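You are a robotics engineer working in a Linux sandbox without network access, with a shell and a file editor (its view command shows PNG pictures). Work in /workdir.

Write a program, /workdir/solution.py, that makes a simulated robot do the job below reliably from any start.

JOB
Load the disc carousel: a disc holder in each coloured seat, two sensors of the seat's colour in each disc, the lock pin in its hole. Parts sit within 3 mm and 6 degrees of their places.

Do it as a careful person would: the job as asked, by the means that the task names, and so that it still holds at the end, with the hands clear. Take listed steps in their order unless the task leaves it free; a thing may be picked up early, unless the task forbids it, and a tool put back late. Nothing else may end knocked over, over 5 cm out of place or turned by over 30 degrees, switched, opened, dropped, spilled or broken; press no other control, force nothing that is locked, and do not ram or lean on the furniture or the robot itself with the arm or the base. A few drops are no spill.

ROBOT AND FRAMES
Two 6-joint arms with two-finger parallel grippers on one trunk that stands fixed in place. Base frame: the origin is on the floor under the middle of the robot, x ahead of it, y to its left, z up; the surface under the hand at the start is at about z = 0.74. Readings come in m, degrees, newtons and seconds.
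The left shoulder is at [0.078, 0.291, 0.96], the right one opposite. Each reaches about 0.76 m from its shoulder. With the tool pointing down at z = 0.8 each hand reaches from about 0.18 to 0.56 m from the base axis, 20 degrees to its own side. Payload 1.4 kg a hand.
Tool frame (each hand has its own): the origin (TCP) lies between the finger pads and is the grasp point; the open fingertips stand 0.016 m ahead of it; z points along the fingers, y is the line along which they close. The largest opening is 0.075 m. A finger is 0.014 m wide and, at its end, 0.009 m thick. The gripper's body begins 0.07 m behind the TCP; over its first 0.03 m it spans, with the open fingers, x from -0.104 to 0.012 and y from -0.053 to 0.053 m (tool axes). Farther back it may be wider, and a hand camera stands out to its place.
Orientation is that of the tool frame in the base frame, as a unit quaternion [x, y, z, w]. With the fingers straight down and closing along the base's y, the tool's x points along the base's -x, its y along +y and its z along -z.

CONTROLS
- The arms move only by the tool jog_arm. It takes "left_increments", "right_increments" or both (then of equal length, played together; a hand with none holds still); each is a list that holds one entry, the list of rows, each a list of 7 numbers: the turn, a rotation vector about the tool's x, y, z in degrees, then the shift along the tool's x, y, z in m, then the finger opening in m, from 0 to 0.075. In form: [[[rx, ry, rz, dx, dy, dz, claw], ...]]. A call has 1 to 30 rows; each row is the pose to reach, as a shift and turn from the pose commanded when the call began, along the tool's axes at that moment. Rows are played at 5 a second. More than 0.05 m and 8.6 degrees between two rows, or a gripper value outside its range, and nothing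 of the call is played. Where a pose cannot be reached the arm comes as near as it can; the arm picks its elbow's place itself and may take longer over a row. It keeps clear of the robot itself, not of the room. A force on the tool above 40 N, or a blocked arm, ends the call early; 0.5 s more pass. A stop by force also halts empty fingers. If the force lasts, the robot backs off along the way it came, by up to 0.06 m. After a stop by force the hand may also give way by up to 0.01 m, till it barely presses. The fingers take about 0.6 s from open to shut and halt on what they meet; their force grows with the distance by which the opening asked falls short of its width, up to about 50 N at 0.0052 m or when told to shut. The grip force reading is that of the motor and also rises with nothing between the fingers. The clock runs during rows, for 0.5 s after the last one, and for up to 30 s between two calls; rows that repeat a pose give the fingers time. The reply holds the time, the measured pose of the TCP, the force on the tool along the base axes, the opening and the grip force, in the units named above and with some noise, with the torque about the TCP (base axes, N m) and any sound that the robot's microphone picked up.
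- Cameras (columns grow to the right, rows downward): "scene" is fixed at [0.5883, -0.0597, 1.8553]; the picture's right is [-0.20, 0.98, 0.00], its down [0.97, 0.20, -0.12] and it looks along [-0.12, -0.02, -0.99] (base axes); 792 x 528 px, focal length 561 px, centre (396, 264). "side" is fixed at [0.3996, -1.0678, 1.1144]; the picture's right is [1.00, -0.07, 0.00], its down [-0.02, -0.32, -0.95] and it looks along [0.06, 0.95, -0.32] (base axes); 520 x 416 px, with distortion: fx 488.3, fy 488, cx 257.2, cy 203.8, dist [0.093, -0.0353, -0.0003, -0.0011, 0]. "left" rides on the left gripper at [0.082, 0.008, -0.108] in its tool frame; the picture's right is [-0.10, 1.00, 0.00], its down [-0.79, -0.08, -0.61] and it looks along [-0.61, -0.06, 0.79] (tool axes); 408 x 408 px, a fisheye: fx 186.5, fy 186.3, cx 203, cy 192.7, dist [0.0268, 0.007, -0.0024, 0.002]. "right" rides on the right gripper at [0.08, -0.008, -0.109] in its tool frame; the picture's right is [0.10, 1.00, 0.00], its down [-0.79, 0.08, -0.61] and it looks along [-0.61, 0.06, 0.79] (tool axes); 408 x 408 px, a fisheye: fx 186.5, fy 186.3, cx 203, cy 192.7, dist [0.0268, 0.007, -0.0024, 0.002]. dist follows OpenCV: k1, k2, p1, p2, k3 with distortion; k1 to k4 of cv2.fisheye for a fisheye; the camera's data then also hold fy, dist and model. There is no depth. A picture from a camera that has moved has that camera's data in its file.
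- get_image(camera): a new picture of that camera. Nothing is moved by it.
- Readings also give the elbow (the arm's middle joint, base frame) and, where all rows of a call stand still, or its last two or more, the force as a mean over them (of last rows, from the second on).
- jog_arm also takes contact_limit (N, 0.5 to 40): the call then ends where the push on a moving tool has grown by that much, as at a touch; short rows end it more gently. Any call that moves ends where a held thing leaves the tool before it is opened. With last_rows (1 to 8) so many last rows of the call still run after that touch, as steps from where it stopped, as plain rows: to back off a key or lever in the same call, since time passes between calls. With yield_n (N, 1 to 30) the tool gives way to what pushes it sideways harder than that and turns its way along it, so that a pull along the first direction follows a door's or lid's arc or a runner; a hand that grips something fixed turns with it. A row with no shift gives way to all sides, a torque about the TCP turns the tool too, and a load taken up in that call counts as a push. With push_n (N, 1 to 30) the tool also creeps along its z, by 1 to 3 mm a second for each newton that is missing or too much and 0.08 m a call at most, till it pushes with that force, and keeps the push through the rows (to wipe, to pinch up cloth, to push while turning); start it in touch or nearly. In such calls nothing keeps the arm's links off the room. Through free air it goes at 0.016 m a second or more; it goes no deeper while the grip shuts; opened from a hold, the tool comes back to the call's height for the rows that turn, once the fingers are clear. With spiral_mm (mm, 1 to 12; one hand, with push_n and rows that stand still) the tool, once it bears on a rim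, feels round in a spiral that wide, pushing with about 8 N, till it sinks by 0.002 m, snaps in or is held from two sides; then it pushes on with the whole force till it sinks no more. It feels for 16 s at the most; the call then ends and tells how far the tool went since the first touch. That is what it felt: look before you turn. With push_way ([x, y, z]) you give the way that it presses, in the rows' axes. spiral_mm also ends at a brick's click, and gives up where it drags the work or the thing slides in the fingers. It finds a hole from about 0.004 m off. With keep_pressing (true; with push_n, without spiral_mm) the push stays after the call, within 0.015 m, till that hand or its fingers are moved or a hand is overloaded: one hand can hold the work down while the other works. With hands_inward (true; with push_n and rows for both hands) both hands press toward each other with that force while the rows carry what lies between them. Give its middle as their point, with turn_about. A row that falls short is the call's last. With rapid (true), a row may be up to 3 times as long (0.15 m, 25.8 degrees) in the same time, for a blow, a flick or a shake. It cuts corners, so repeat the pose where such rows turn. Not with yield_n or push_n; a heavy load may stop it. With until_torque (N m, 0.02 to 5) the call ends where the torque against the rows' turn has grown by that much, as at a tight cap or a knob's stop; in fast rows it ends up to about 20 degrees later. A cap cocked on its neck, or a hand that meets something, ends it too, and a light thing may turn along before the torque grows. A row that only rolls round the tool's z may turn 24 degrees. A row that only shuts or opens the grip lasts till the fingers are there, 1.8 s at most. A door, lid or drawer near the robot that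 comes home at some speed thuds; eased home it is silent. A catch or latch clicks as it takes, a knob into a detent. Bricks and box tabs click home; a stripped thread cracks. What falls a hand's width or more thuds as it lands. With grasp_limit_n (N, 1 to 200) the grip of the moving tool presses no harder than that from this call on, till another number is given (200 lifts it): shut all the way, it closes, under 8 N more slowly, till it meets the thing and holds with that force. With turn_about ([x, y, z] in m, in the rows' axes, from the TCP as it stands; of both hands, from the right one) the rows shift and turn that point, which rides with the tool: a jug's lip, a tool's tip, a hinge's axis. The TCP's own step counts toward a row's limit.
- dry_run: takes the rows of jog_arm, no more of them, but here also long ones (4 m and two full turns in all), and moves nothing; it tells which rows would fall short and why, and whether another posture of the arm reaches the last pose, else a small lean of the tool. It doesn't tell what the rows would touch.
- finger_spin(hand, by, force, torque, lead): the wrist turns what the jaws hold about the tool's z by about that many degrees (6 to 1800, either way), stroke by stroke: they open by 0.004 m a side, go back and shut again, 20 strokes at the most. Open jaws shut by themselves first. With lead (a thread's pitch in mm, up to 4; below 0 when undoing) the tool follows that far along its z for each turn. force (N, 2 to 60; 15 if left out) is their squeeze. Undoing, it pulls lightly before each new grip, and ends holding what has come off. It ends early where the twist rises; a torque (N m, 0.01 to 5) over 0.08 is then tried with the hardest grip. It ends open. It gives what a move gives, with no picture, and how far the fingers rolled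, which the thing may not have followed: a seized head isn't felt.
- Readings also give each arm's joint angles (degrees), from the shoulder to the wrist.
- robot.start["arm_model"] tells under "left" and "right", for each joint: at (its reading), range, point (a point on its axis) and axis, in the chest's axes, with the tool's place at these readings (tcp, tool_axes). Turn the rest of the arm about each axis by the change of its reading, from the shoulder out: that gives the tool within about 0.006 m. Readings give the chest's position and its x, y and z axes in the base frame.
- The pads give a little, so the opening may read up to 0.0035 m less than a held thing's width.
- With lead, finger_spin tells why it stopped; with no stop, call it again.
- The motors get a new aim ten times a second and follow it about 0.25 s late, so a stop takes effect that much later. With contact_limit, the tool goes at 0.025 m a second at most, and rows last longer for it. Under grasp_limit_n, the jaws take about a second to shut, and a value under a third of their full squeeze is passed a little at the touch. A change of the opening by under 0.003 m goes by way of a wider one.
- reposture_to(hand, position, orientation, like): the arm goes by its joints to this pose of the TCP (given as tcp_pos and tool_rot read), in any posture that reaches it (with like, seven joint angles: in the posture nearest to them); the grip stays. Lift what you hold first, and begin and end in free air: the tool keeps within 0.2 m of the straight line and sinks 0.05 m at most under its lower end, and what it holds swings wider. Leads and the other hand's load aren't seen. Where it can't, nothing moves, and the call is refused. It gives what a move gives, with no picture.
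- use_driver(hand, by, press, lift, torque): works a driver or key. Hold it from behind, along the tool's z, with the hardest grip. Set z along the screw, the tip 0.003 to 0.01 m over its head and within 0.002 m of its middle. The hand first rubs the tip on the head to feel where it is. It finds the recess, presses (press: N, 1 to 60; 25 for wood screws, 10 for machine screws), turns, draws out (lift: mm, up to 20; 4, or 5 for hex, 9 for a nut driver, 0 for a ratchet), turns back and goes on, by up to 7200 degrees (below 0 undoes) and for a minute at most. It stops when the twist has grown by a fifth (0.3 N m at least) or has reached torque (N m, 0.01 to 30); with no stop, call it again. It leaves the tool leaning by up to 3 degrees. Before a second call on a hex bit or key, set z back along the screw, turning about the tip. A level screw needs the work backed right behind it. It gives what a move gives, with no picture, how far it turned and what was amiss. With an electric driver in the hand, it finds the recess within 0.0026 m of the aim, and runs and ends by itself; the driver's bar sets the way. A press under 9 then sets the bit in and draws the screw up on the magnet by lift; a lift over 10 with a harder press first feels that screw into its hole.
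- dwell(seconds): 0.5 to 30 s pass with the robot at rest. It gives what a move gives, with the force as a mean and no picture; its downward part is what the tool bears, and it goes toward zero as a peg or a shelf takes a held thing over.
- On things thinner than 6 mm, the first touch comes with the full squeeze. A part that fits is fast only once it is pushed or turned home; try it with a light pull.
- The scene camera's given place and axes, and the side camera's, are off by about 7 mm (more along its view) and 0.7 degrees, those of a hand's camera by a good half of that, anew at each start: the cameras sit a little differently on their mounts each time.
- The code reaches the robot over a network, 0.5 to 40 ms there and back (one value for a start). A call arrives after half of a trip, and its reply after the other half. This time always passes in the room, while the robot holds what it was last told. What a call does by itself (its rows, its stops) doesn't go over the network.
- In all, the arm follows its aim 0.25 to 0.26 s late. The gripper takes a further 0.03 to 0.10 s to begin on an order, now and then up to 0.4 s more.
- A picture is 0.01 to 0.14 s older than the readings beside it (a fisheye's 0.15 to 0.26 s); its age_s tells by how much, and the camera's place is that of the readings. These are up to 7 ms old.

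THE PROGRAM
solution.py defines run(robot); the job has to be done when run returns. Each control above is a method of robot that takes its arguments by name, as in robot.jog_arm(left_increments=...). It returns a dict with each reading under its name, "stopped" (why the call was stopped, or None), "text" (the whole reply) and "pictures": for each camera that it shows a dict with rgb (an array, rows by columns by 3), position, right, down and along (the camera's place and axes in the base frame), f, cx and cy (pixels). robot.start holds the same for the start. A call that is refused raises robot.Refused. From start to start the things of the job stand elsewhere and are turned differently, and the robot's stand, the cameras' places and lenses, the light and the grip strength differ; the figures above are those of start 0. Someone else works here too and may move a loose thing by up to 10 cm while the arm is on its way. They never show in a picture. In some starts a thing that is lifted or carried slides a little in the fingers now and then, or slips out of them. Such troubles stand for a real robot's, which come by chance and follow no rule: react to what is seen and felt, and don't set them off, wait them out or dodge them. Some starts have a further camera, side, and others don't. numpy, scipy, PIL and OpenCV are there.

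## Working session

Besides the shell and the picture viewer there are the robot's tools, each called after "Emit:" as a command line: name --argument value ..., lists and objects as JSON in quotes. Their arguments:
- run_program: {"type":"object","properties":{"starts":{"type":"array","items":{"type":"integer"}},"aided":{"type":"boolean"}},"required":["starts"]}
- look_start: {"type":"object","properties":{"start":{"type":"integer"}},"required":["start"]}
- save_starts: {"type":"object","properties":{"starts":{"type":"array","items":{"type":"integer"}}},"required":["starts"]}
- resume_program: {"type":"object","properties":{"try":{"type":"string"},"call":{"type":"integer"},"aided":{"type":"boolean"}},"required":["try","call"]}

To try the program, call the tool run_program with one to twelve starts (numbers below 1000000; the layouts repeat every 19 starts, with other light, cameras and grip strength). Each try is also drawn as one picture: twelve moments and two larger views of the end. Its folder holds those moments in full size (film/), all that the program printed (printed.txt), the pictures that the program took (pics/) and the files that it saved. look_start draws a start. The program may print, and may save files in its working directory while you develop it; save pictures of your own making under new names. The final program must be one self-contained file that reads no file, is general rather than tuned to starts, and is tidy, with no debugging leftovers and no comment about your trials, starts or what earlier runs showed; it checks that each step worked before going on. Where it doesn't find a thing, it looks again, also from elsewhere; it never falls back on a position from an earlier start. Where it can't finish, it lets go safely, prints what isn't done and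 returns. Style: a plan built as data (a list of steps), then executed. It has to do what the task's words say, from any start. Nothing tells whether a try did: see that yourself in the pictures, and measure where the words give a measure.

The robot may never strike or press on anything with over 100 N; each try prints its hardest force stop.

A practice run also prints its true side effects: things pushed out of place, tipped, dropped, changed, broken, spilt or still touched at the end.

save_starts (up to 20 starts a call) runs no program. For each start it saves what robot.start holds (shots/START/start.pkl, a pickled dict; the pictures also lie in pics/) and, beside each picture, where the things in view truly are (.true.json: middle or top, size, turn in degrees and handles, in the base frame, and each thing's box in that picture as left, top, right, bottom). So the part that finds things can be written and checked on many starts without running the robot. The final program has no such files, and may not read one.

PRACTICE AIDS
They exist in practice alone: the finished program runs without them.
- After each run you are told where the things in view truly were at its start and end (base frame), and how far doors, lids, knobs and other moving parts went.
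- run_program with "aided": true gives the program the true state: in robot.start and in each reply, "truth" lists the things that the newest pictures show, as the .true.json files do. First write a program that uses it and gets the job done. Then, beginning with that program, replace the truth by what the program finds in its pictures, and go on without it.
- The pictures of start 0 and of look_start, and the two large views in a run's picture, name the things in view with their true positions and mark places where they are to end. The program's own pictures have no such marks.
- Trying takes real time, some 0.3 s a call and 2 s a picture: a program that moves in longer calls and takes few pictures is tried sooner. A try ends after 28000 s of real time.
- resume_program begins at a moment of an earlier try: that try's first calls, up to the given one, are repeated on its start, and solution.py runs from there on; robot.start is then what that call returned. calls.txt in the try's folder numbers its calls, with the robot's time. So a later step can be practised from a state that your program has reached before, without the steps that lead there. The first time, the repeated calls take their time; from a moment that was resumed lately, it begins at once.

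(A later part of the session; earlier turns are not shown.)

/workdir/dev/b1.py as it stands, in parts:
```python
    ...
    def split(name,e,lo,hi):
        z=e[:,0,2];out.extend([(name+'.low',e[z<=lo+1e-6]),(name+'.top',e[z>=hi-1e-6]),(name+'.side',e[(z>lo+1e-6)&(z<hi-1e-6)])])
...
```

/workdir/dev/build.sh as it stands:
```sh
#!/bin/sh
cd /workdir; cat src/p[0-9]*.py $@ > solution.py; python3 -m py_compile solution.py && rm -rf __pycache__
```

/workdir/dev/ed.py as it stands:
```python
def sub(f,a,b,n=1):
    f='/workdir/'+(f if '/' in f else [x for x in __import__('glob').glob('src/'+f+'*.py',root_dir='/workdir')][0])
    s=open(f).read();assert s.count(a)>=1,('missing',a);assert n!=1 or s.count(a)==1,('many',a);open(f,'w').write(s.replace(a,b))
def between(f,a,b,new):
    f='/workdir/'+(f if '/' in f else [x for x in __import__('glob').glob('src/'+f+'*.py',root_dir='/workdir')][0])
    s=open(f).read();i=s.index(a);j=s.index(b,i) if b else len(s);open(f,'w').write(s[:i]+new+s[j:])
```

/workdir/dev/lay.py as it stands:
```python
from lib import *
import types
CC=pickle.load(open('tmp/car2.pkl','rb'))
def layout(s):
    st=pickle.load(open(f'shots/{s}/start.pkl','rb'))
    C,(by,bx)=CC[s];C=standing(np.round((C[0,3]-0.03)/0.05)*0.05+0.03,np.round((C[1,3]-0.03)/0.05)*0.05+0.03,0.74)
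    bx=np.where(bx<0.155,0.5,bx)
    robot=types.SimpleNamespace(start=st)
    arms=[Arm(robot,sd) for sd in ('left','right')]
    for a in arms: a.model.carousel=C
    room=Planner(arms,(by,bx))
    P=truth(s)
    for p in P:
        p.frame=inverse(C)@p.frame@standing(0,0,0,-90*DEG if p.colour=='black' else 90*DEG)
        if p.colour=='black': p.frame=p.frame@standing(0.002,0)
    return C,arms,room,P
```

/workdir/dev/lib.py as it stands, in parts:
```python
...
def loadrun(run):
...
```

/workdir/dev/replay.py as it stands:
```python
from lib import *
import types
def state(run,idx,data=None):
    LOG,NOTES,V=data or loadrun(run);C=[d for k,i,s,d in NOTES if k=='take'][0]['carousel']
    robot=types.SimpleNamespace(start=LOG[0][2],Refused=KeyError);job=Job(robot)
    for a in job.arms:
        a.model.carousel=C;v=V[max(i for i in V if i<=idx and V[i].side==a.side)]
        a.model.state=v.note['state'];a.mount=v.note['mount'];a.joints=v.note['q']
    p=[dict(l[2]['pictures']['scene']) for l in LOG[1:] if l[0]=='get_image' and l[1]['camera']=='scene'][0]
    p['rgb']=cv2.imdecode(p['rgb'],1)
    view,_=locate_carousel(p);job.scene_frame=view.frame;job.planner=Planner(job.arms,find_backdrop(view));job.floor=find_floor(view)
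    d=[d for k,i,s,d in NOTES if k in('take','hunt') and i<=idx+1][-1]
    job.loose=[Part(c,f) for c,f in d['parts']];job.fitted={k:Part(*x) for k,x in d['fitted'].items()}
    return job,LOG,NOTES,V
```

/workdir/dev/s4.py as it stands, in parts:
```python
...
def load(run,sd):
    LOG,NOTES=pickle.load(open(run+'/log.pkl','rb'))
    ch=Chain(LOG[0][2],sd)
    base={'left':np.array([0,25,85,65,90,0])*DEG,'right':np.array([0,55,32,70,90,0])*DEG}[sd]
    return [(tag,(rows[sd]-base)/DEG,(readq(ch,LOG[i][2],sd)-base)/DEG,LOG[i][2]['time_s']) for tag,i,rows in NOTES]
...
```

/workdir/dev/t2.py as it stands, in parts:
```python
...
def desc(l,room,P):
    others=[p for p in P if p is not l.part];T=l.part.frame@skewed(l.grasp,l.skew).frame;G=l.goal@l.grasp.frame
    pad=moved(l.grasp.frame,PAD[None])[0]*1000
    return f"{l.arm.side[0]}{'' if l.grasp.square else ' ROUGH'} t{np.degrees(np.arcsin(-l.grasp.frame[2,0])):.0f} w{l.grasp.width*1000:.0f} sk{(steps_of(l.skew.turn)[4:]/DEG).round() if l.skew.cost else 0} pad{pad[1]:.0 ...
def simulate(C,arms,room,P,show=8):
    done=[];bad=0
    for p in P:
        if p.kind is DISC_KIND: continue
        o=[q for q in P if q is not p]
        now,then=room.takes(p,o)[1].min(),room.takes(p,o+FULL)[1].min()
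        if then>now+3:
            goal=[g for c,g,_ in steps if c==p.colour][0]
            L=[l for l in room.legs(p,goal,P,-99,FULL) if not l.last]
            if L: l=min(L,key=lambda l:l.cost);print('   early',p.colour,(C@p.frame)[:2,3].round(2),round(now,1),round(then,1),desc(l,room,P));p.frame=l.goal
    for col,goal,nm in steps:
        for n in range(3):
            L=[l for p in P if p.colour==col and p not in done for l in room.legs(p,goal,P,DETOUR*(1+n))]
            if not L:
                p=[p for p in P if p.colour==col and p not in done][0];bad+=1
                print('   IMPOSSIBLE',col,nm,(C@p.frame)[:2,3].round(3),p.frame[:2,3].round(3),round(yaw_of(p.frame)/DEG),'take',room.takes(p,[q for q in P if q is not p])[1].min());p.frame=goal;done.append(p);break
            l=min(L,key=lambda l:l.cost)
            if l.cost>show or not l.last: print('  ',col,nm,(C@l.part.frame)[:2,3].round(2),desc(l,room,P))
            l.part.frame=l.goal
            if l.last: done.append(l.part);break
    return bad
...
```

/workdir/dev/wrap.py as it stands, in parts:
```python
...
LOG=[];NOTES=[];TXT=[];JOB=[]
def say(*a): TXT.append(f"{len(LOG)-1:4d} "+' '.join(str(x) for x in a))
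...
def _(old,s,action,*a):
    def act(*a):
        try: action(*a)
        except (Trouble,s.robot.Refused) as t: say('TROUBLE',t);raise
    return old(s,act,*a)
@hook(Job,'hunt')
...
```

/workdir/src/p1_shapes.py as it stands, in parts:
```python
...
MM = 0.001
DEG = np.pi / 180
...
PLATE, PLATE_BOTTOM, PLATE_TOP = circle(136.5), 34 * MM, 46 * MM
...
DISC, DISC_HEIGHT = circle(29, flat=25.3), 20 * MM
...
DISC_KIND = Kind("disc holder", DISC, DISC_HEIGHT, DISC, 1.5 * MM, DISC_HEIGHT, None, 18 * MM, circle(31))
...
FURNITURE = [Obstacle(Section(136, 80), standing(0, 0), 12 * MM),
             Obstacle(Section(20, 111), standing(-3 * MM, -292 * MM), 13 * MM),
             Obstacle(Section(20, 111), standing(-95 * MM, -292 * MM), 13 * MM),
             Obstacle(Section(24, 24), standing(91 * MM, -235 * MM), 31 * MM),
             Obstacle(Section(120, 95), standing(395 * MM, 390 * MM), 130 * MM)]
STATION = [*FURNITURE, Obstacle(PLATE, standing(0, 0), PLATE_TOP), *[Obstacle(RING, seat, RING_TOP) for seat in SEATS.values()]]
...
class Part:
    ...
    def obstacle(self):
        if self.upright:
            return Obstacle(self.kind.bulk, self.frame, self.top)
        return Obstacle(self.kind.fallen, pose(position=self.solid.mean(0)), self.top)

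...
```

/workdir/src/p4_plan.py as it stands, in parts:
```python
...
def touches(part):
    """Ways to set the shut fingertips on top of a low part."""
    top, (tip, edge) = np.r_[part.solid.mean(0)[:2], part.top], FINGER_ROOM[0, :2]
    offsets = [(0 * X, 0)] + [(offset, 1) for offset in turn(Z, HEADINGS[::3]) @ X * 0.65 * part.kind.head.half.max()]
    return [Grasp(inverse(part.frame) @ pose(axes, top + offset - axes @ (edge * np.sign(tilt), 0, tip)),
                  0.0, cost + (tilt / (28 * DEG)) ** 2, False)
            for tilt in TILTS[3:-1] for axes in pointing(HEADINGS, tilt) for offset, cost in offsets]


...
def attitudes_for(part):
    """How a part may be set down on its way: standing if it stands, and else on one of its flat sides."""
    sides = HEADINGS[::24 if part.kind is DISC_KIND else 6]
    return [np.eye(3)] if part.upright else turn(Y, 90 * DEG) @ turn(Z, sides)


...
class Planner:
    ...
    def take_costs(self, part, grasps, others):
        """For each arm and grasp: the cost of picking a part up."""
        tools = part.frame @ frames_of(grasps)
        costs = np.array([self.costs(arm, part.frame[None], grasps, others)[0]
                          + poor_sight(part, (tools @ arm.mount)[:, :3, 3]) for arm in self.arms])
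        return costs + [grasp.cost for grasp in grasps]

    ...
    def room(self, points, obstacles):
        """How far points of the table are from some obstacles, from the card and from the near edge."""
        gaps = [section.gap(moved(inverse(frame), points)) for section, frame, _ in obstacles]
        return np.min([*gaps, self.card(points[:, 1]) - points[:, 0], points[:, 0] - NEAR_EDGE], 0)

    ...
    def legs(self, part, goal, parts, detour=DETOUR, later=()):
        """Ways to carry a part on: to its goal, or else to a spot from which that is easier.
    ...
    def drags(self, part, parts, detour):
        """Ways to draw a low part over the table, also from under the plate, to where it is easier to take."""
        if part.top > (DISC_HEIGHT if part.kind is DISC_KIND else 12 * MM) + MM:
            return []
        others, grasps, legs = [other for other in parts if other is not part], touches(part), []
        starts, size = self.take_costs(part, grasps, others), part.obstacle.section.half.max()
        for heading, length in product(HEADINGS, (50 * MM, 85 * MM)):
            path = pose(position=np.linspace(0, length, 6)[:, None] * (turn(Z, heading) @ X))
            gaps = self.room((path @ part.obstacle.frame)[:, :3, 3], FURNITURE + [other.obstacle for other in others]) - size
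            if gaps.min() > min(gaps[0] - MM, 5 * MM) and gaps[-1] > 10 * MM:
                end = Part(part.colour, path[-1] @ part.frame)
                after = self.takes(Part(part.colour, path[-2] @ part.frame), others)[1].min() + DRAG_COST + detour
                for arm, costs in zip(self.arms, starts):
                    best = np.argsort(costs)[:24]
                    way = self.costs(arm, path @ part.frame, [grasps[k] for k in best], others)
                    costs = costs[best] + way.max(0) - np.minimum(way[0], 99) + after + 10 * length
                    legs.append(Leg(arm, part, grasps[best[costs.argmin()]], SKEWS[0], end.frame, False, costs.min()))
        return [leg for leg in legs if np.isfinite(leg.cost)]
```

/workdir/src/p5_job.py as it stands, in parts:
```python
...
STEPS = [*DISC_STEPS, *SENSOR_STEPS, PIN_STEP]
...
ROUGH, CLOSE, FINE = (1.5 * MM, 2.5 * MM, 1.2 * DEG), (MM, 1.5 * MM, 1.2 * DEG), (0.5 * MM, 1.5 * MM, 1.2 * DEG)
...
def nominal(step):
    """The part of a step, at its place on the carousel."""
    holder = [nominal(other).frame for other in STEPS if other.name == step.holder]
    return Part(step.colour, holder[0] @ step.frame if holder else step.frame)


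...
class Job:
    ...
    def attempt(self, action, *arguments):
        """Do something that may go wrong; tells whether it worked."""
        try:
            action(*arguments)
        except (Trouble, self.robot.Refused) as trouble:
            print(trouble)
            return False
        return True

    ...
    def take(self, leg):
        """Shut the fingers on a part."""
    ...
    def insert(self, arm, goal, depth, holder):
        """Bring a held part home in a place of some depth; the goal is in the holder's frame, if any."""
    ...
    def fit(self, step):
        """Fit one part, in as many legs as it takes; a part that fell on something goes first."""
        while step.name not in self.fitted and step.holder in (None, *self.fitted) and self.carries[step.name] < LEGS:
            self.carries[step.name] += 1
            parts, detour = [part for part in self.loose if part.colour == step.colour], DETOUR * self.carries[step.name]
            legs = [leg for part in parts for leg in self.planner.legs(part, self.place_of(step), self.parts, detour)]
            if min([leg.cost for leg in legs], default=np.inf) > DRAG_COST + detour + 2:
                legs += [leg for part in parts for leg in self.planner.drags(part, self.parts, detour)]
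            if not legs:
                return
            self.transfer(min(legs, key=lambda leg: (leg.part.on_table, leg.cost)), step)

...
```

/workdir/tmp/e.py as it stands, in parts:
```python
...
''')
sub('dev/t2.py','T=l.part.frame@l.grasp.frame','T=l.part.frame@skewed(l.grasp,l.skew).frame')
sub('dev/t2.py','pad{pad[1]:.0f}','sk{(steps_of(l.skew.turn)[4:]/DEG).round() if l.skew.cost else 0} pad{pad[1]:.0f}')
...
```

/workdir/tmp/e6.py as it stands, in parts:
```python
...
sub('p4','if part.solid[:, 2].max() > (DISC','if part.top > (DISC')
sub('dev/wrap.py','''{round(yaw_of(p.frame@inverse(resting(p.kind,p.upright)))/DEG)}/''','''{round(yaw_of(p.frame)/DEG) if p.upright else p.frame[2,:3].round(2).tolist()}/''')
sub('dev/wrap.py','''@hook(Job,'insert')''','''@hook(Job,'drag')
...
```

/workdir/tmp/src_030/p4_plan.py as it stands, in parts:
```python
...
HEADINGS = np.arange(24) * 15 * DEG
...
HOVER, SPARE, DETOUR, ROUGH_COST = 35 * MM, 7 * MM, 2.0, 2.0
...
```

```bash
cd /workdir && export OMP_NUM_THREADS=1 OPENBLAS_NUM_THREADS=1 && python3 - <<'E'
import sys;sys.path.insert(0,'dev')
from ed import *
sub('dev/t2.py','''            if not L:
                p=[p''','''            if min([l.cost for l in L],default=np.inf)>DRAG_COST+DETOUR*(1+n)+2: L+=[l for p in P if p.colour==col and p not in done for l in room.drags(p,P,DETOUR*(1+n))]
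            if not L:
                p=[p''')
sub('dev/t2.py',"{'' if l.grasp.square else ' ROUGH'}","{'' if l.grasp.square else ' ROUGH' if l.grasp.width else ' DRAG'}")
E
cat > dev/h4.py <<'E'
from replay import *
H=pickle.load(open('tmp/hunts.pkl','rb'))
def tl(F): return round(np.arcsin(-F[2,0])/DEG)
for r in sys.argv[1].split(','):
    data=loadrun(r);LOG,NOTES,V=data;job=None
    for run,i,found in pickle.load(open(f'tmp/found_{r}.pkl','rb')):
        if run!=r or not found: continue
        p=Part(*found[0])
        if p.upright and p.on_table: continue
        d=[d for k,j,s,d in NOTES if k=='hunt' and j==i][0]
        if job is None: job=state(run,i,data)[0]
        P=[Part(c,f) for c,f in d['parts'] if abs(f[2,3])<1e-4]+[p];goal=nominal([s for s in STEPS if s.colour==p.colour][0]).frame
        out=f"{r[4:]} {i} {p.colour[:3]} {(p.head*1000).round().astype(int).tolist()} up{p.frame[2,:3].round(1).tolist()}";t=time.time()
        for n in range(1,6):
            L=job.planner.legs(p,goal,P,DETOUR*n)
            if min([l.cost for l in L],default=np.inf)>DRAG_COST+DETOUR*n+2: L+=job.planner.drags(p,P,DETOUR*n)
            if not L: out+=' IMPOSSIBLE';break
            l=min(L,key=lambda l:l.cost)
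            out+=f" | {l.arm.side[0]} w{l.grasp.width*1000:.0f} t{tl(p.frame@l.grasp.frame)}>{tl(l.goal@l.grasp.frame)} c{l.cost:.0f}"
            p.frame=l.goal
            if l.last or p.upright and p.on_table: break
        print(out,f'{time.time()-t:.0f}s',flush=True)
E
(python3 dev/h4.py 030_0,030_2,030_5 > tmp/o1.txt 2>&1 &  python3 dev/h4.py 030_9,030_11,030_13 > tmp/o2.txt 2>&1; wait); cat tmp/o1.txt tmp/o2.txt; python3 dev/t2.py 16
```

```text
0 163 bla [52, 48, 63] up[-0.0, -0.0, 1.0] | r w58 t22>22 c5 0s
0 191 gre [-53, -185, 6] up[-1.0, 0.0, 0.0] | r w25 t20>20 c24 | l w25 t50>-40 c4 6s
0 223 blu [-190, -348, 6] up[-1.0, -0.0, -0.0] | r w36 t20>20 c7 | l w25 t50>-40 c4 5s
0 252 blu [26, -229, 12] up[-0.8, 0.5, 0.0] | r w36 t-2>30 c12 | l w25 t50>-40 c4 5s
0 279 pur [-39, -455, 6] up[-1.0, 0.0, 0.0] | r w25 t-10>-10 c6 | l w25 t50>-40 c4 5s
0 306 red [-33, 218, 12] up[-0.7, 0.7, -0.2] | l w25 t2>-10 c14 | l w25 t50>-40 c4 5s
0 333 red [-54, 8, 61] up[-0.0, 0.9, -0.4] | r w11 t5>30 c3 | l w11 t50>-40 c3 5s
0 387 yel [-166, -174, 6] up[-1.0, 0.0, 0.0] | r w25 t20>20 c6 | l w25 t50>-40 c4 5s
0 417 ora [85, -14, 56] up[-1.0, 0.1, -0.0] | r w22 t0>0 c7 | l w22 t50>-40 c3 10s
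0 445 bla [-47, 28, 63] up[-0.0, 0.0, 1.0] | r w58 t-16>-16 c5 0s
0 477 bla [-97, 6, 58] up[0.0, 0.0, 1.0] | r w58 t28>28 c5 0s
2 154 bla [37, 120, 63] up[-0.0, -0.0, 1.0] | l w58 t28>28 c5 0s
2 183 gre [-69, -42, 76] up[-0.0, 0.0, 1.0] | r w11 t0>0 c0 0s
2 213 gre [-135, 122, 6] up[-1.0, -0.0, 0.0] | l w25 t10>10 c6 | l w25 t50>-40 c4 6s
2 243 blu [50, -157, 12] up[0.8, 0.6, -0.0] | r w36 t48>10 c11 | l w25 t50>-40 c5 5s
2 298 pur [156, -51, 14] up[0.0, 1.0, 0.0] IMPOSSIBLE 2s
2 326 pur [89, -211, 59] up[0.0, -0.0, 1.0] | r w11 t22>22 c1 0s
2 355 red [112, 61, 53] up[-1.0, 0.0, 0.0] | l w25 t20>20 c9 | l w25 t50>-40 c4 5s
2 418 yel [-86, -142, 62] up[0.0, 1.0, 0.0] | r w11 t20>20 c3 | l w11 t50>-40 c3 4s
2 457 yel [93, -44, 75] up[-0.0, 0.0, 1.0] | r w11 t0>0 c0 0s
2 487 ora [-129, 4, 73] up[-0.6, -0.0, 0.8] | l w22 t15>-20 c0 3s
2 518 bla [-51, 174, 9] up[0.0, -0.0, -1.0] | l w0 t0>0 c10 | l w0 t0>0 c12 | l w0 t0>0 c14 | l w0 t0>0 c16 | l w0 t0>0 c18 31s
2 547 bla [39, 197, 9] up[-0.0, -0.0, -1.0] | l w0 t0>0 c10 | l w0 t0>0 c12 | l w0 t0>0 c14 | l w0 t0>0 c16 | l w0 t0>0 c18 26s
5 115 bla [167, -25, 29] up[-0.8, -0.6, -0.0] | r w58 t8>10 c6 | r w58 t-40>50 c1 6s
5 177 gre [-43, -253, 6] up[-1.0, 0.0, 0.0] | r w25 t40>40 c11 | l w25 t50>-40 c4 4s
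5 207 gre [-78, 167, 6] up[-1.0, -0.0, 0.0] | r w25 t0>0 c5 | l w25 t50>-40 c4 4s
5 234 blu [-76, -487, 6] up[-1.0, 0.0, 0.0] | r w25 t0>0 c5 | l w25 t50>-40 c4 3s
5 262 blu [-1, -105, 60] up[1.0, -0.0, -0.0] | r w25 t50>-40 c5 2s
5 289 pur [78, 5, 76] up[-0.0, 0.0, 1.0] | r w11 t0>0 c0 0s
5 357 red [85, -141, 6] up[-1.0, -0.0, 0.0] | r w36 t20>20 c9 | l w25 t50>-40 c4 3s
5 439 bla [-12, 58, 63] up[-0.0, 0.0, 1.0] | r w54 t0>0 c4 0s
5 474 bla [-97, -201, 25] up[0.0, -0.0, 1.0] | r w58 t0>0 c4 0s
9 149 bla [74, 227, 31] up[0.0, -0.0, 1.0] | l w58 t33>33 c6 0s
9 206 blu [-34, -215, 12] up[0.8, 0.6, 0.0] | r w36 t0>50 c8 | l w11 t50>-40 c3 5s
9 263 pur [198, 101, 6] up[-1.0, -0.0, 0.0] | l w36 t40>40 c19 | l w25 t50>-40 c4 5s
9 291 pur [225, -215, 14] up[0.0, 1.0, 0.0] IMPOSSIBLE 2s
9 355 yel [-62, 46, 76] up[0.0, -0.0, 1.0] | l w11 t0>0 c0 0s
9 390 yel [142, -152, 14] up[0.0, 1.0, 0.0] | r w36 t40>40 c5 | r w11 t50>-40 c3 4s
9 419 ora [-103, 11, 53] up[-1.0, -0.1, 0.0] | l w22 t0>0 c6 | l w22 t50>-40 c3 11s
9 481 bla [23, -85, 61] up[0.2, -0.0, -1.0] IMPOSSIBLE 3s
11 131 bla [-12, 299, 31] up[0.0, -0.0, 1.0] | l w58 t-8>-8 c4 0s
11 162 bla [35, 106, 63] up[-0.0, 0.0, 1.0] | l w58 t-8>-8 c4 0s
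11 193 gre [-55, -127, 14] up[0.0, 1.0, 0.0] IMPOSSIBLE 2s
11 224 gre [-84, -62, 76] up[0.0, 0.0, 1.0] | l w11 t0>0 c0 0s
11 316 pur [160, 184, 6] up[-1.0, 0.0, -0.0] | l w25 t20>20 c6 | l w25 t50>-40 c5 5s
11 347 pur [23, 9, 54] up[-1.0, -0.0, 0.0] | l w25 t0>0 c6 | l w25 t50>-40 c5 6s
11 388 red [-137, -297, 9] up[-0.9, 0.1, -0.4] | r w36 t-1>-10 c8 | l w25 t50>-40 c5 5s
11 418 red [4, 16, 57] up[1.0, 0.0, 0.0] | l w25 t50>-40 c5 4s
11 448 yel [-58, -386, 17] up[0.2, 0.8, -0.6] | r w11 t-6>30 c4 | l w11 t50>-40 c3 4s
11 505 ora [-117, 0, 59] up[-1.0, -0.1, 0.0] | l w22 t0>0 c4 | l w22 t50>-40 c3 9s
11 534 bla [-7, 104, 73] up[-0.0, -0.0, -1.0] IMPOSSIBLE 3s
13 193 gre [110, -270, 12] up[0.4, -0.0, -0.9] IMPOSSIBLE 2s
13 260 blu [30, -327, 6] up[1.0, -0.0, 0.0] | r w0 t8>8 c12 | r w25 t30>30 c9 | l w25 t50>-40 c5 6s
13 289 pur [80, -2, 76] up[-0.0, 0.0, 1.0] | r w11 t16>16 c1 0s
13 436 yel [261, -144, 14] up[-0.0, 1.0, -0.0] | r w36 t40>40 c9 | r w11 t20>20 c5 | l w11 t50>-40 c3 6s
13 465 ora [-57, -53, 58] up[-1.0, 0.0, 0.0] | l w22 t20>20 c6 | l w22 t50>-40 c3 9s
13 498 bla [86, 0, 55] up[-0.0, -0.0, -1.0] IMPOSSIBLE 4s
13 525 bla [-112, -181, 42] up[-1.0, 0.1, -0.0] | l w20 t33>30 c6 | l w58 t-40>50 c1 8s
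== 16 [ 0.33 -0.12]
   black blue [0.21 0.01] l DRAG t-16 w0 sk0 pad-4,31 gap [26, 9, 8]/20 elb 117/119 c10.5 ->[-0.1   0.17]
   green outer [ 0.2  -0.27] r ROUGH t-16 w25 sk0 pad1,35 gap [30, 8, 4]/20 elb 142/71 c10.7 ->[0.02 0.2 ]
   blue outer [ 0.59 -0.35] r ROUGH t-16 w19 sk0 pad0,35 gap [14, 20, 312]/15 elb 58/69 c5.3 ->[-0.09  0.2 ]
   yellow outer [ 0.17 -0.38] r ROUGH t-32 w25 sk0 pad-2,35 gap [25, 6, 6]/20 elb 128/93 c10.4 ->[ 0.16 -0.3 ]
  t 28.3
```

```bash
cd /workdir && export OMP_NUM_THREADS=1 OPENBLAS_NUM_THREADS=1 && cat > tmp/e7.py <<'E'
import sys;sys.path.insert(0,'dev')
from ed import *
sub('p4','''standing if it stands, and else on one of its flat sides."""
    sides = HEADINGS[::24 if part.kind is DISC_KIND else 6]''','''standing if it stands, and else on one of its sides."""
    sides = HEADINGS[::3 if part.kind is DISC_KIND else 6]''')
sub('p4','''        """Ways to draw a low part over the table, also from under the plate, to where it is easier to take."""
        if part.top > (DISC_HEIGHT if part.kind is DISC_KIND else 12 * MM) + MM:
            return []
''','''        """Ways to draw a part over the table, also from under the plate, to where it is easier to take."""
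''')
sub('p4','''[1].min() + DRAG_COST + detour''','''[1].min() + detour + DRAG_COST * (1 + 3 * tall)''')
sub('p4','''        starts, size = self.take_costs(part, grasps, others), part.obstacle.section.half.max()
''','''        starts, size = self.take_costs(part, grasps, others), part.obstacle.section.half.max()
        tall = part.top > PLATE_BOTTOM
''')
sub('p4','''FURNITURE + [other.obstacle for other in others]) - size''','''(STATION if tall else FURNITURE) + [other.obstacle for other in others]) - size''')
sub('p4','on top of a low part','on top of a part')
sub('p5','''for part in parts for leg in self.planner.drags(part, self.parts, detour)]''','''for part in parts if part.on_table for leg in self.planner.drags(part, self.parts, detour)]''')
sub('p5','''        except (Trouble, self.robot.Refused) as trouble:''','''        except (Trouble, self.robot.Refused, ValueError, cv2.error) as trouble:''')
sub('dev/wrap.py','''        except (Trouble,s.robot.Refused) as t: say('TROUBLE',t);raise''','''        except (Trouble,s.robot.Refused) as t: say('TROUBLE',t);raise
        except Exception: say('TROUBLE BUG',traceback.format_exc());print(traceback.format_exc(limit=-3));raise''')
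E
python3 tmp/e7.py; (python3 dev/h4.py 030_2 > tmp/o1.txt 2>&1 &  python3 dev/h4.py 030_9,030_11,030_13 > tmp/o2.txt 2>&1; wait); cat tmp/o1.txt tmp/o2.txt | grep -E "IMPOSS|w0|-1.0\]|Error|line"; sh dev/build.sh dev/wrap.py
```

```text
2 298 pur [156, -51, 14] up[0.0, 1.0, 0.0] | r w0 t-16>-16 c11 | r w11 t20>20 c5 | l w11 t50>-40 c3 8s
2 518 bla [-51, 174, 9] up[0.0, -0.0, -1.0] | l w58 t50>-40 c7 | l w58 t-40>50 c1 9s
2 547 bla [39, 197, 9] up[-0.0, -0.0, -1.0] | l w54 t50>-40 c7 | l w54 t-40>50 c1 7s
9 291 pur [225, -215, 14] up[0.0, 1.0, 0.0] | r w0 t45>45 c18 | r w11 t50>-40 c3 4s
9 481 bla [23, -85, 61] up[0.2, -0.0, -1.0] | r w58 t-29>50 c7 | l w58 t-40>50 c1 8s
11 193 gre [-55, -127, 14] up[0.0, 1.0, 0.0] | l w0 t8>8 c16 | l w11 t10>10 c5 | l w11 t50>-40 c3 9s
11 534 bla [-7, 104, 73] up[-0.0, -0.0, -1.0] | l w58 t-50>40 c5 | l w58 t-40>50 c1 9s
13 193 gre [110, -270, 12] up[0.4, -0.0, -0.9] | r w0 t0>0 c31 | r w0 t-8>-8 c33 | r w0 t0>0 c35 | r w0 t0>0 c37 | r w0 t0>0 c39 16s
13 260 blu [30, -327, 6] up[1.0, -0.0, 0.0] | r w0 t8>8 c12 | r w25 t30>30 c9 | l w25 t50>-40 c5 6s
13 498 bla [86, 0, 55] up[-0.0, -0.0, -1.0] IMPOSSIBLE 6s
```

Emit:
run_program --starts '[42,37,27,25,34,31,35,38,39,40,41,43]' --aided true

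```text
start 42: the program ran to its end; ended at 932 s after 687 calls; force stops 0; side effects: none; picture: runs/031_start42/film.png
truly, at the start (base frame, m): disc holder middle [0.535, -0.109, 0.75], turned 72.0 degrees; green-top sensor middle [0.257, -0.601, 0.758], turned -77.0 degrees; green-top sensor middle [0.46, -0.454, 0.758], turned -81.0 degrees; disc holder middle [0.49, 0.143, 0.75], turned 91.0 degrees; blue-top sensor middle [0.253, -0.283, 0.758], turned -77.0 degrees; blue-top sensor middle [0.444, -0.51, 0.758], turned 53.0 degrees; disc holder middle [0.255, 0.26, 0.75], turned -27.0 degrees; purple-top sensor middle [0.442, -0.596, 0.758], turned 71.0 degrees; purple-top sensor middle [0.476, -0.301, 0.758], turned -152.0 degrees; disc holder middle [0.4, 0.093, 0.75], turned -66.0 degrees; red-top sensor middle [0.537, -0.373, 0.758], turned 53.0 degrees; red-top sensor middle [0.512, -0.477, 0.758], turned -64.0 degrees; disc holder middle [0.53, 0.039, 0.75], turned -127.0 degrees; yellow-top sensor middle [0.209, -0.457, 0.758], turned -125.0 degrees; yellow-top sensor middle [0.216, -0.158, 0.758], turned -79.0 degrees; lock pin middle [0.536, -0.27, 0.763], turned -166.0 degrees
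truly, at the end (base frame, m): disc holder middle [0.408, -0.255, 0.796], turned 18.0 degrees; green-top sensor middle [0.316, -0.218, 0.815], turned 127.0 degrees; green-top sensor middle [0.294, -0.232, 0.815], turned -55.0 degrees; disc holder middle [0.407, -0.084, 0.796], turned 161.0 degrees; blue-top sensor middle [0.413, -0.269, 0.815], turned -161.0 degrees; blue-top sensor middle [0.405, -0.244, 0.815], turned -163.0 degrees; disc holder middle [0.307, -0.117, 0.796], turned -126.0 degrees; purple-top sensor middle [0.458, -0.169, 0.815], turned -90.0 degrees; purple-top sensor middle [0.484, -0.17, 0.815], turned -90.0 degrees; disc holder middle [0.47, -0.169, 0.796], turned 90.0 degrees; red-top sensor middle [0.404, -0.095, 0.815], turned -19.0 degrees; red-top sensor middle [0.413, -0.07, 0.815], turned -19.0 degrees; disc holder middle [0.306, -0.224, 0.796], turned -54.0 degrees; yellow-top sensor middle [0.295, -0.109, 0.815], turned 54.0 degrees; yellow-top sensor middle [0.316, -0.123, 0.815], turned 54.0 degrees; lock pin middle [0.264, -0.17, 0.785], turned -166.0 degrees
The carousel is loaded and locked.
real 1050 in calls 1007 calls 688

start 37: the program ran to its end; ended at 316 s after 207 calls; force stops 0; side effects: none; picture: runs/031_start37/film.png
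truly, at the start (base frame, m): disc holder middle [0.308, 0.08, 0.75], turned -113.0 degrees; green-top sensor middle [0.217, -0.375, 0.758], turned 10.0 degrees; green-top sensor middle [0.468, -0.481, 0.758], turned -57.0 degrees; disc holder middle [0.428, 0.069, 0.75], turned -135.0 degrees; blue-top sensor middle [0.522, -0.475, 0.758], turned 51.0 degrees; blue-top sensor middle [0.443, -0.27, 0.758], turned -22.0 degrees; disc holder middle [0.216, 0.03, 0.75], turned 177.0 degrees; purple-top sensor middle [0.328, -0.271, 0.758], turned -131.0 degrees; purple-top sensor middle [0.516, -0.404, 0.758], turned -164.0 degrees; disc holder middle [0.348, 0.255, 0.75], turned 77.0 degrees; red-top sensor middle [0.282, -0.263, 0.758], turned -116.0 degrees; red-top sensor middle [0.223, -0.495, 0.758], turned 8.0 degrees; disc holder middle [0.238, 0.19, 0.75], turned 17.0 degrees; yellow-top sensor middle [0.388, -0.649, 0.758], turned -43.0 degrees; yellow-top sensor middle [0.206, -0.235, 0.758], turned -151.0 degrees; lock pin middle [0.528, -0.238, 0.763], turned -117.0 degrees
truly, at the end (base frame, m): disc holder middle [0.47, -0.12, 0.796], turned 90.0 degrees; green-top sensor middle [0.217, -0.375, 0.758], turned 10.0 degrees; green-top sensor middle [0.468, -0.481, 0.758], turned -57.0 degrees; disc holder middle [0.307, -0.173, 0.796], turned -54.0 degrees; blue-top sensor middle [0.522, -0.475, 0.758], turned 51.0 degrees; blue-top sensor middle [0.443, -0.27, 0.758], turned -22.0 degrees; disc holder middle [0.29, 0.015, 0.75], turned 173.0 degrees; purple-top sensor middle [0.328, -0.271, 0.758], turned -131.0 degrees; purple-top sensor middle [0.516, -0.404, 0.758], turned -164.0 degrees; disc holder middle [0.407, -0.034, 0.796], turned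 162.0 degrees; red-top sensor middle [0.282, -0.263, 0.758], turned -116.0 degrees; red-top sensor middle [0.223, -0.495, 0.758], turned 8.0 degrees; disc holder middle [0.307, -0.066, 0.796], turned -125.0 degrees; yellow-top sensor middle [0.388, -0.649, 0.758], turned -43.0 degrees; yellow-top sensor middle [0.206, -0.235, 0.758], turned -151.0 degrees; lock pin middle [0.528, -0.238, 0.763], turned -117.0 degrees
the part isn't where it was
Traceback (most recent call last):
  File "solution.py", line 1752, in strays
    yield examine_stray(sights, colour, head, obstacles)
          ~~~~~~~~~~~~~^^^^^^^^^^^^^^^^^^^^^^^^^^^^^^^^^
  File "solution.py", line 793, in examine_stray
    frame = fitted(frame, True, (9, 7, 5), head_edges)
  File "solution.py", line 752, in fitted
    return fit_part(sights, colour, frame, spread, reaches, edges=edges)[0]
           ~~~~~~~~^^^^^^^^^^^^^^^^^^^^^^^^^^^^^^^^^^^^^^^^^^^^^^^^^^^^^
TypeError: fit_part() got an unexpected keyword argument 'edges'

Traceback (most recent call last):
  File "solution.py", line 1752, in strays
    yield examine_stray(sights, colour, head, obstacles)
          ~~~~~~~~~~~~~^^^^^^^^^^^^^^^^^^^^^^^^^^^^^^^^^
  File "solution.py", line 793, in examine_stray
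    frame = fitted(frame, True, (9, 7, 5), head_edges)
  File "solution.py", line 752, in fitted
    return fit_part(sights, colour, frame, spread, reaches, edges=edges)[0]
           ~~~~~~~~^^^^^^^^^^^^^^^^^^^^^^^^^^^^^^^^^^^^^^^^^^^^^^^^^^^^^
TypeError: fit_part() got an unexpected keyword argument 'edges'

Traceback (most recent call last):
  File "solution.py", line 2157, in _
    for p in old(s,*a):
             ~~~^^^^^^
  File "solution.py", line 1752, in strays
    yield examine_stray(sights, colour, head, obstacles)
          ~~~~~~~~~~~~~^^^^^^^^^^^^^^^^^^^^^^^^^^^^^^^^^
  File "solution.py", line 793, in examine_stray
    frame = fitted(frame, True, (9, 7, 5), head_edges)
  File "solution.py", line 752, in fitted
    return fit_part(sights, colour, frame, spread, reaches, edges=edges)[0]
           ~~~~~~~~^^^^^^^^^^^^^^^^^^^^^^^^^^^^^^^^^^^^^^^^^^^^^^^^^^^^^
TypeError: fit_part() got an unexpected keyword argument 'edges'

real 344 in calls 326 calls 208

start 27: the program ran to its end; ended at 883 s after 641 calls; force stops 0; side effects: none; picture: runs/031_start27/film.png
truly, at the start (base frame, m): disc holder middle [0.247, 0.044, 0.75], turned 167.0 degrees; green-top sensor middle [0.223, -0.305, 0.758], turned 80.0 degrees; green-top sensor middle [0.266, -0.222, 0.758], turned -15.0 degrees; disc holder middle [0.239, 0.202, 0.75], turned -82.0 degrees; blue-top sensor middle [0.525, -0.287, 0.758], turned -88.0 degrees; blue-top sensor middle [0.539, -0.399, 0.758], turned 160.0 degrees; disc holder middle [0.349, 0.119, 0.75], turned -58.0 degrees; purple-top sensor middle [0.428, -0.223, 0.758], turned -11.0 degrees; purple-top sensor middle [0.49, -0.198, 0.758], turned -16.0 degrees; disc holder middle [0.502, 0.2, 0.75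], turned -119.0 degrees; red-top sensor middle [0.199, -0.108, 0.758], turned -59.0 degrees; red-top sensor middle [0.427, -0.584, 0.758], turned 114.0 degrees; disc holder middle [0.438, 0.352, 0.75], turned 129.0 degrees; yellow-top sensor middle [0.519, -0.005, 0.758], turned 54.0 degrees; yellow-top sensor middle [0.244, -0.414, 0.758], turned 115.0 degrees; lock pin middle [0.221, -0.243, 0.763], turned -179.0 degrees
truly, at the end (base frame, m): disc holder middle [0.407, -0.155, 0.796], turned 19.0 degrees; green-top sensor middle [0.294, -0.131, 0.815], turned 125.0 degrees; green-top sensor middle [0.315, -0.116, 0.815], turned 125.0 degrees; disc holder middle [0.306, -0.123, 0.796], turned -55.0 degrees; blue-top sensor middle [0.404, -0.144, 0.815], turned -161.0 degrees; blue-top sensor middle [0.413, -0.169, 0.815], turned -162.0 degrees; disc holder middle [0.47, -0.07, 0.796], turned 90.0 degrees; purple-top sensor middle [0.485, -0.07, 0.815], turned -91.0 degrees; purple-top sensor middle [0.459, -0.07, 0.815], turned 89.0 degrees; disc holder middle [0.306, -0.016, 0.796], turned -126.0 degrees; red-top sensor middle [0.404, 0.005, 0.815], turned -17.0 degrees; red-top sensor middle [0.411, 0.029, 0.815], turned 163.0 degrees; disc holder middle [0.407, 0.016, 0.796], turned 162.0 degrees; yellow-top sensor middle [0.26, 0.081, 0.758], turned 90.0 degrees; yellow-top sensor middle [0.315, -0.022, 0.815], turned 54.0 degrees; lock pin middle [0.221, -0.243, 0.763], turned -179.0 degrees
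the part stands otherwise than planned
Traceback (most recent call last):
  File "solution.py", line 1752, in strays
    yield examine_stray(sights, colour, head, obstacles)
          ~~~~~~~~~~~~~^^^^^^^^^^^^^^^^^^^^^^^^^^^^^^^^^
  File "solution.py", line 793, in examine_stray
    frame = fitted(frame, True, (9, 7, 5), head_edges)
  File "solution.py", line 752, in fitted
    return fit_part(sights, colour, frame, spread, reaches, edges=edges)[0]
           ~~~~~~~~^^^^^^^^^^^^^^^^^^^^^^^^^^^^^^^^^^^^^^^^^^^^^^^^^^^^^
TypeError: fit_part() got an unexpected keyword argument 'edges'

Traceback (most recent call last):
  File "solution.py", line 1752, in strays
    yield examine_stray(sights, colour, head, obstacles)
          ~~~~~~~~~~~~~^^^^^^^^^^^^^^^^^^^^^^^^^^^^^^^^^
  File "solution.py", line 793, in examine_stray
    frame = fitted(frame, True, (9, 7, 5), head_edges)
  File "solution.py", line 752, in fitted
    return fit_part(sights, colour, frame, spread, reaches, edges=edges)[0]
           ~~~~~~~~^^^^^^^^^^^^^^^^^^^^^^^^^^^^^^^^^^^^^^^^^^^^^^^^^^^^^
TypeError: fit_part() got an unexpected keyword argument 'edges'

Traceback (most recent call last):
  File "solution.py", line 2157, in _
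    for p in old(s,*a):
             ~~~^^^^^^
  File "solution.py", line 1752, in strays
    yield examine_stray(sights, colour, head, obstacles)
          ~~~~~~~~~~~~~^^^^^^^^^^^^^^^^^^^^^^^^^^^^^^^^^
  File "solution.py", line 793, in examine_stray
    frame = fitted(frame, True, (9, 7, 5), head_edges)
  File "solution.py", line 752, in fitted
    return fit_part(sights, colour, frame, spread, reaches, edges=edges)[0]
           ~~~~~~~~^^^^^^^^^^^^^^^^^^^^^^^^^^^^^^^^^^^^^^^^^^^^^^^^^^^^^
TypeError: fit_part() got an unexpected keyword argument 'edges'

real 1001 in calls 955 calls 642

start 25: the program ran to its end; ended at 557 s after 397 calls; force stops 0; side effects: none; picture: runs/031_start25/film.png
truly, at the start (base frame, m): disc holder middle [0.276, 0.209, 0.75], turned -144.0 degrees; green-top sensor middle [0.542, -0.364, 0.758], turned -123.0 degrees; green-top sensor middle [0.288, -0.533, 0.758], turned -33.0 degrees; disc holder middle [0.408, 0.16, 0.75], turned -14.0 degrees; blue-top sensor middle [0.551, -0.31, 0.758], turned -84.0 degrees; blue-top sensor middle [0.289, -0.189, 0.758], turned 93.0 degrees; disc holder middle [0.358, 0.388, 0.75], turned -72.0 degrees; purple-top sensor middle [0.233, -0.46, 0.758], turned -144.0 degrees; purple-top sensor middle [0.499, -0.434, 0.758], turned 172.0 degrees; disc holder middle [0.5, 0.238, 0.75], turned -51.0 degrees; red-top sensor middle [0.22, -0.376, 0.758], turned 105.0 degrees; red-top sensor middle [0.227, -0.249, 0.758], turned 104.0 degrees; disc holder middle [0.511, 0.065, 0.75], turned 109.0 degrees; yellow-top sensor middle [0.225, -0.319, 0.758], turned -145.0 degrees; yellow-top sensor middle [0.485, -0.242, 0.758], turned 167.0 degrees; lock pin middle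 [0.537, -0.2, 0.763], turned 107.0 degrees
truly, at the end (base frame, m): disc holder middle [0.47, -0.069, 0.796], turned 90.0 degrees; green-top sensor middle [0.294, -0.132, 0.815], turned -54.0 degrees; green-top sensor middle [0.315, -0.117, 0.815], turned 125.0 degrees; disc holder middle [0.306, -0.123, 0.796], turned -54.0 degrees; blue-top sensor middle [0.404, -0.145, 0.815], turned -162.0 degrees; blue-top sensor middle [0.44, -0.37, 0.758], turned 67.0 degrees; disc holder middle [0.306, -0.016, 0.796], turned -126.0 degrees; purple-top sensor middle [0.233, -0.46, 0.758], turned -144.0 degrees; purple-top sensor middle [0.499, -0.434, 0.758], turned 172.0 degrees; disc holder middle [0.407, 0.017, 0.796], turned 162.0 degrees; red-top sensor middle [0.22, -0.376, 0.758], turned 105.0 degrees; red-top sensor middle [0.227, -0.249, 0.758], turned 104.0 degrees; disc holder middle [0.407, -0.156, 0.796], turned 19.0 degrees; yellow-top sensor middle [0.225, -0.319, 0.758], turned -145.0 degrees; yellow-top sensor middle [0.485, -0.242, 0.758], turned 167.0 degrees; lock pin middle [0.537, -0.2, 0.763], turned 107.0 degrees
Traceback (most recent call last):
  File "solution.py", line 1752, in strays
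    yield examine_stray(sights, colour, head, obstacles)
          ~~~~~~~~~~~~~^^^^^^^^^^^^^^^^^^^^^^^^^^^^^^^^^
  File "solution.py", line 793, in examine_stray
    frame = fitted(frame, True, (9, 7, 5), head_edges)
  File "solution.py", line 752, in fitted
    return fit_part(sights, colour, frame, spread, reaches, edges=edges)[0]
           ~~~~~~~~^^^^^^^^^^^^^^^^^^^^^^^^^^^^^^^^^^^^^^^^^^^^^^^^^^^^^
TypeError: fit_part() got an unexpected keyword argument 'edges'

Traceback (most recent call last):
  File "solution.py", line 1752, in strays
    yield examine_stray(sights, colour, head, obstacles)
          ~~~~~~~~~~~~~^^^^^^^^^^^^^^^^^^^^^^^^^^^^^^^^^
  File "solution.py", line 793, in examine_stray
    frame = fitted(frame, True, (9, 7, 5), head_edges)
  File "solution.py", line 752, in fitted
    return fit_part(sights, colour, frame, spread, reaches, edges=edges)[0]
           ~~~~~~~~^^^^^^^^^^^^^^^^^^^^^^^^^^^^^^^^^^^^^^^^^^^^^^^^^^^^^
TypeError: fit_part() got an unexpected keyword argument 'edges'

Traceback (most recent call last):
  File "solution.py", line 2157, in _
    for p in old(s,*a):
             ~~~^^^^^^
  File "solution.py", line 1752, in strays
    yield examine_stray(sights, colour, head, obstacles)
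          ~~~~~~~~~~~~~^^^^^^^^^^^^^^^^^^^^^^^^^^^^^^^^^
  File "solution.py", line 793, in examine_stray
    frame = fitted(frame, True, (9, 7, 5), head_edges)
  File "solution.py", line 752, in fitted
    return fit_part(sights, colour, frame, spread, reaches, edges=edges)[0]
           ~~~~~~~~^^^^^^^^^^^^^^^^^^^^^^^^^^^^^^^^^^^^^^^^^^^^^^^^^^^^^
TypeError: fit_part() got an unexpected keyword argument 'edges'

real 630 in calls 599 calls 398

start 34: the program ran to its end; ended at 1018 s after 746 calls; force stops 0; side effects: none; picture: runs/031_start34/film.png
truly, at the start (base frame, m): disc holder middle [0.311, 0.047, 0.75], turned 41.0 degrees; green-top sensor middle [0.248, -0.244, 0.758], turned 143.0 degrees; green-top sensor middle [0.492, -0.408, 0.758], turned -157.0 degrees; disc holder middle [0.569, 0.16, 0.75], turned -154.0 degrees; blue-top sensor middle [0.445, -0.253, 0.758], turned 175.0 degrees; blue-top sensor middle [0.536, -0.475, 0.758], turned 147.0 degrees; disc holder middle [0.429, 0.101, 0.75], turned 76.0 degrees; purple-top sensor middle [0.603, -0.356, 0.758], turned -174.0 degrees; purple-top sensor middle [0.457, -0.455, 0.758], turned -77.0 degrees; disc holder middle [0.396, 0.267, 0.75], turned 80.0 degrees; red-top sensor middle [0.226, -0.38, 0.758], turned -22.0 degrees; red-top sensor middle [0.318, -0.256, 0.758], turned -30.0 degrees; disc holder middle [0.53, -0.039, 0.75], turned -36.0 degrees; yellow-top sensor middle [0.52, -0.518, 0.758], turned -39.0 degrees; yellow-top sensor middle [0.231, -0.077, 0.758], turned 154.0 degrees; lock pin middle [0.501, -0.236, 0.763], turned 111.0 degrees
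truly, at the end (base frame, m): disc holder middle [0.471, -0.121, 0.796], turned 91.0 degrees; green-top sensor middle [0.294, -0.182, 0.815], turned -53.0 degrees; green-top sensor middle [0.315, -0.167, 0.815], turned -54.0 degrees; disc holder middle [0.306, -0.173, 0.796], turned -54.0 degrees; blue-top sensor middle [0.414, -0.221, 0.815], turned -162.0 degrees; blue-top sensor middle [0.405, -0.195, 0.815], turned -163.0 degrees; disc holder middle [0.307, -0.067, 0.796], turned -125.0 degrees; purple-top sensor middle [0.486, -0.121, 0.815], turned 91.0 degrees; purple-top sensor middle [0.46, -0.121, 0.815], turned 91.0 degrees; disc holder middle [0.407, -0.035, 0.796], turned 162.0 degrees; red-top sensor middle [0.405, -0.045, 0.815], turned -18.0 degrees; red-top sensor middle [0.412, -0.02, 0.815], turned 162.0 degrees; disc holder middle [0.408, -0.206, 0.796], turned 18.0 degrees; yellow-top sensor middle [0.296, -0.059, 0.815], turned -126.0 degrees; yellow-top sensor middle [0.317, -0.074, 0.815], turned -124.0 degrees; lock pin middle [0.264, -0.12, 0.785], turned 111.0 degrees
The carousel is loaded and locked.
real 1180 in calls 1124 calls 747

start 31: the program ran to its end; ended at 178 s after 107 calls; force stops 0; side effects: none; picture: runs/031_start31/film.png
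truly, at the start (base frame, m): disc holder middle [0.37, 0.165, 0.75], turned 27.0 degrees; green-top sensor middle [0.566, -0.392, 0.758], turned -25.0 degrees; green-top sensor middle [0.343, -0.348, 0.758], turned -90.0 degrees; disc holder middle [0.432, 0.288, 0.75], turned -117.0 degrees; blue-top sensor middle [0.604, -0.34, 0.758], turned -171.0 degrees; blue-top sensor middle [0.363, -0.464, 0.758], turned -138.0 degrees; disc holder middle [0.515, 0.185, 0.75], turned 74.0 degrees; purple-top sensor middle [0.633, -0.063, 0.758], turned -130.0 degrees; purple-top sensor middle [0.323, -0.275, 0.758], turned 25.0 degrees; disc holder middle [0.621, 0.323, 0.75], turned 159.0 degrees; red-top sensor middle [0.313, 0.02, 0.758], turned 171.0 degrees; red-top sensor middle [0.501, -0.186, 0.758], turned 47.0 degrees; disc holder middle [0.61, 0.112, 0.75], turned -88.0 degrees; yellow-top sensor middle [0.653, -0.251, 0.758], turned -122.0 degrees; yellow-top sensor middle [0.339, -0.156, 0.758], turned 61.0 degrees; lock pin middle [0.488, -0.474, 0.763], turned 96.0 degrees
truly, at the end (base frame, m): disc holder middle [0.37, 0.165, 0.75], turned 27.0 degrees; green-top sensor middle [0.566, -0.392, 0.758], turned -25.0 degrees; green-top sensor middle [0.343, -0.348, 0.758], turned -90.0 degrees; disc holder middle [0.432, 0.288, 0.75], turned -117.0 degrees; blue-top sensor middle [0.604, -0.34, 0.758], turned -171.0 degrees; blue-top sensor middle [0.363, -0.464, 0.758], turned -138.0 degrees; disc holder middle [0.515, 0.185, 0.75], turned 74.0 degrees; purple-top sensor middle [0.54, -0.322, 0.758], turned 166.0 degrees; purple-top sensor middle [0.323, -0.275, 0.758], turned 25.0 degrees; disc holder middle [0.621, 0.323, 0.75], turned 159.0 degrees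; red-top sensor middle [0.313, 0.02, 0.758], turned 171.0 degrees; red-top sensor middle [0.501, -0.186, 0.758], turned 47.0 degrees; disc holder middle [0.61, 0.112, 0.75], turned -88.0 degrees; yellow-top sensor middle [0.653, -0.251, 0.758], turned -122.0 degrees; yellow-top sensor middle [0.339, -0.156, 0.758], turned 61.0 degrees; lock pin middle [0.488, -0.474, 0.763], turned 96.0 degrees
the part isn't where it was
Traceback (most recent call last):
  File "solution.py", line 1752, in strays
    yield examine_stray(sights, colour, head, obstacles)
          ~~~~~~~~~~~~~^^^^^^^^^^^^^^^^^^^^^^^^^^^^^^^^^
  File "solution.py", line 793, in examine_stray
    frame = fitted(frame, True, (9, 7, 5), head_edges)
  File "solution.py", line 752, in fitted
    return fit_part(sights, colour, frame, spread, reaches, edges=edges)[0]
           ~~~~~~~~^^^^^^^^^^^^^^^^^^^^^^^^^^^^^^^^^^^^^^^^^^^^^^^^^^^^^
TypeError: fit_part() got an unexpected keyword argument 'edges'

Traceback (most recent call last):
  File "solution.py", line 1752, in strays
    yield examine_stray(sights, colour, head, obstacles)
          ~~~~~~~~~~~~~^^^^^^^^^^^^^^^^^^^^^^^^^^^^^^^^^
  File "solution.py", line 793, in examine_stray
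    frame = fitted(frame, True, (9, 7, 5), head_edges)
  File "solution.py", line 752, in fitted
    return fit_part(sights, colour, frame, spread, reaches, edges=edges)[0]
           ~~~~~~~~^^^^^^^^^^^^^^^^^^^^^^^^^^^^^^^^^^^^^^^^^^^^^^^^^^^^^
TypeError: fit_part() got an unexpected keyword argument 'edges'

Traceback (most recent call last):
  File "solution.py", line 2157, in _
    for p in old(s,*a):
             ~~~^^^^^^
  File "solution.py", line 1752, in strays
    yield examine_stray(sights, colour, head, obstacles)
          ~~~~~~~~~~~~~^^^^^^^^^^^^^^^^^^^^^^^^^^^^^^^^^
  File "solution.py", line 793, in examine_stray
    frame = fitted(frame, True, (9, 7, 5), head_edges)
  File "solution.py", line 752, in fitted
    return fit_part(sights, colour, frame, spread, reaches, edges=edges)[0]
           ~~~~~~~~^^^^^^^^^^^^^^^^^^^^^^^^^^^^^^^^^^^^^^^^^^^^^^^^^^^^^
TypeError: fit_part() got an unexpected keyword argument 'edges'

real 182 in calls 166 calls 108

start 35: the program ran to its end; ended at 136 s after 83 calls; force stops 0; side effects: none; picture: runs/031_start35/film.png
truly, at the start (base frame, m): disc holder middle [0.277, 0.177, 0.75], turned -124.0 degrees; green-top sensor middle [0.198, -0.27, 0.758], turned -135.0 degrees; green-top sensor middle [0.395, -0.432, 0.758], turned -178.0 degrees; disc holder middle [0.392, 0.162, 0.75], turned 51.0 degrees; blue-top sensor middle [0.588, -0.354, 0.758], turned -150.0 degrees; blue-top sensor middle [0.372, -0.269, 0.758], turned 150.0 degrees; disc holder middle [0.208, 0.011, 0.75], turned 42.0 degrees; purple-top sensor middle [0.441, -0.5, 0.758], turned -145.0 degrees; purple-top sensor middle [0.508, -0.555, 0.758], turned -104.0 degrees; disc holder middle [0.44, 0.056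, 0.75], turned 1.0 degrees; red-top sensor middle [0.188, -0.511, 0.758], turned 97.0 degrees; red-top sensor middle [0.284, -0.341, 0.758], turned 37.0 degrees; disc holder middle [0.288, 0.312, 0.75], turned -3.0 degrees; yellow-top sensor middle [0.171, -0.384, 0.758], turned 64.0 degrees; yellow-top sensor middle [0.434, -0.292, 0.758], turned 13.0 degrees; lock pin middle [0.276, -0.604, 0.763], turned 55.0 degrees
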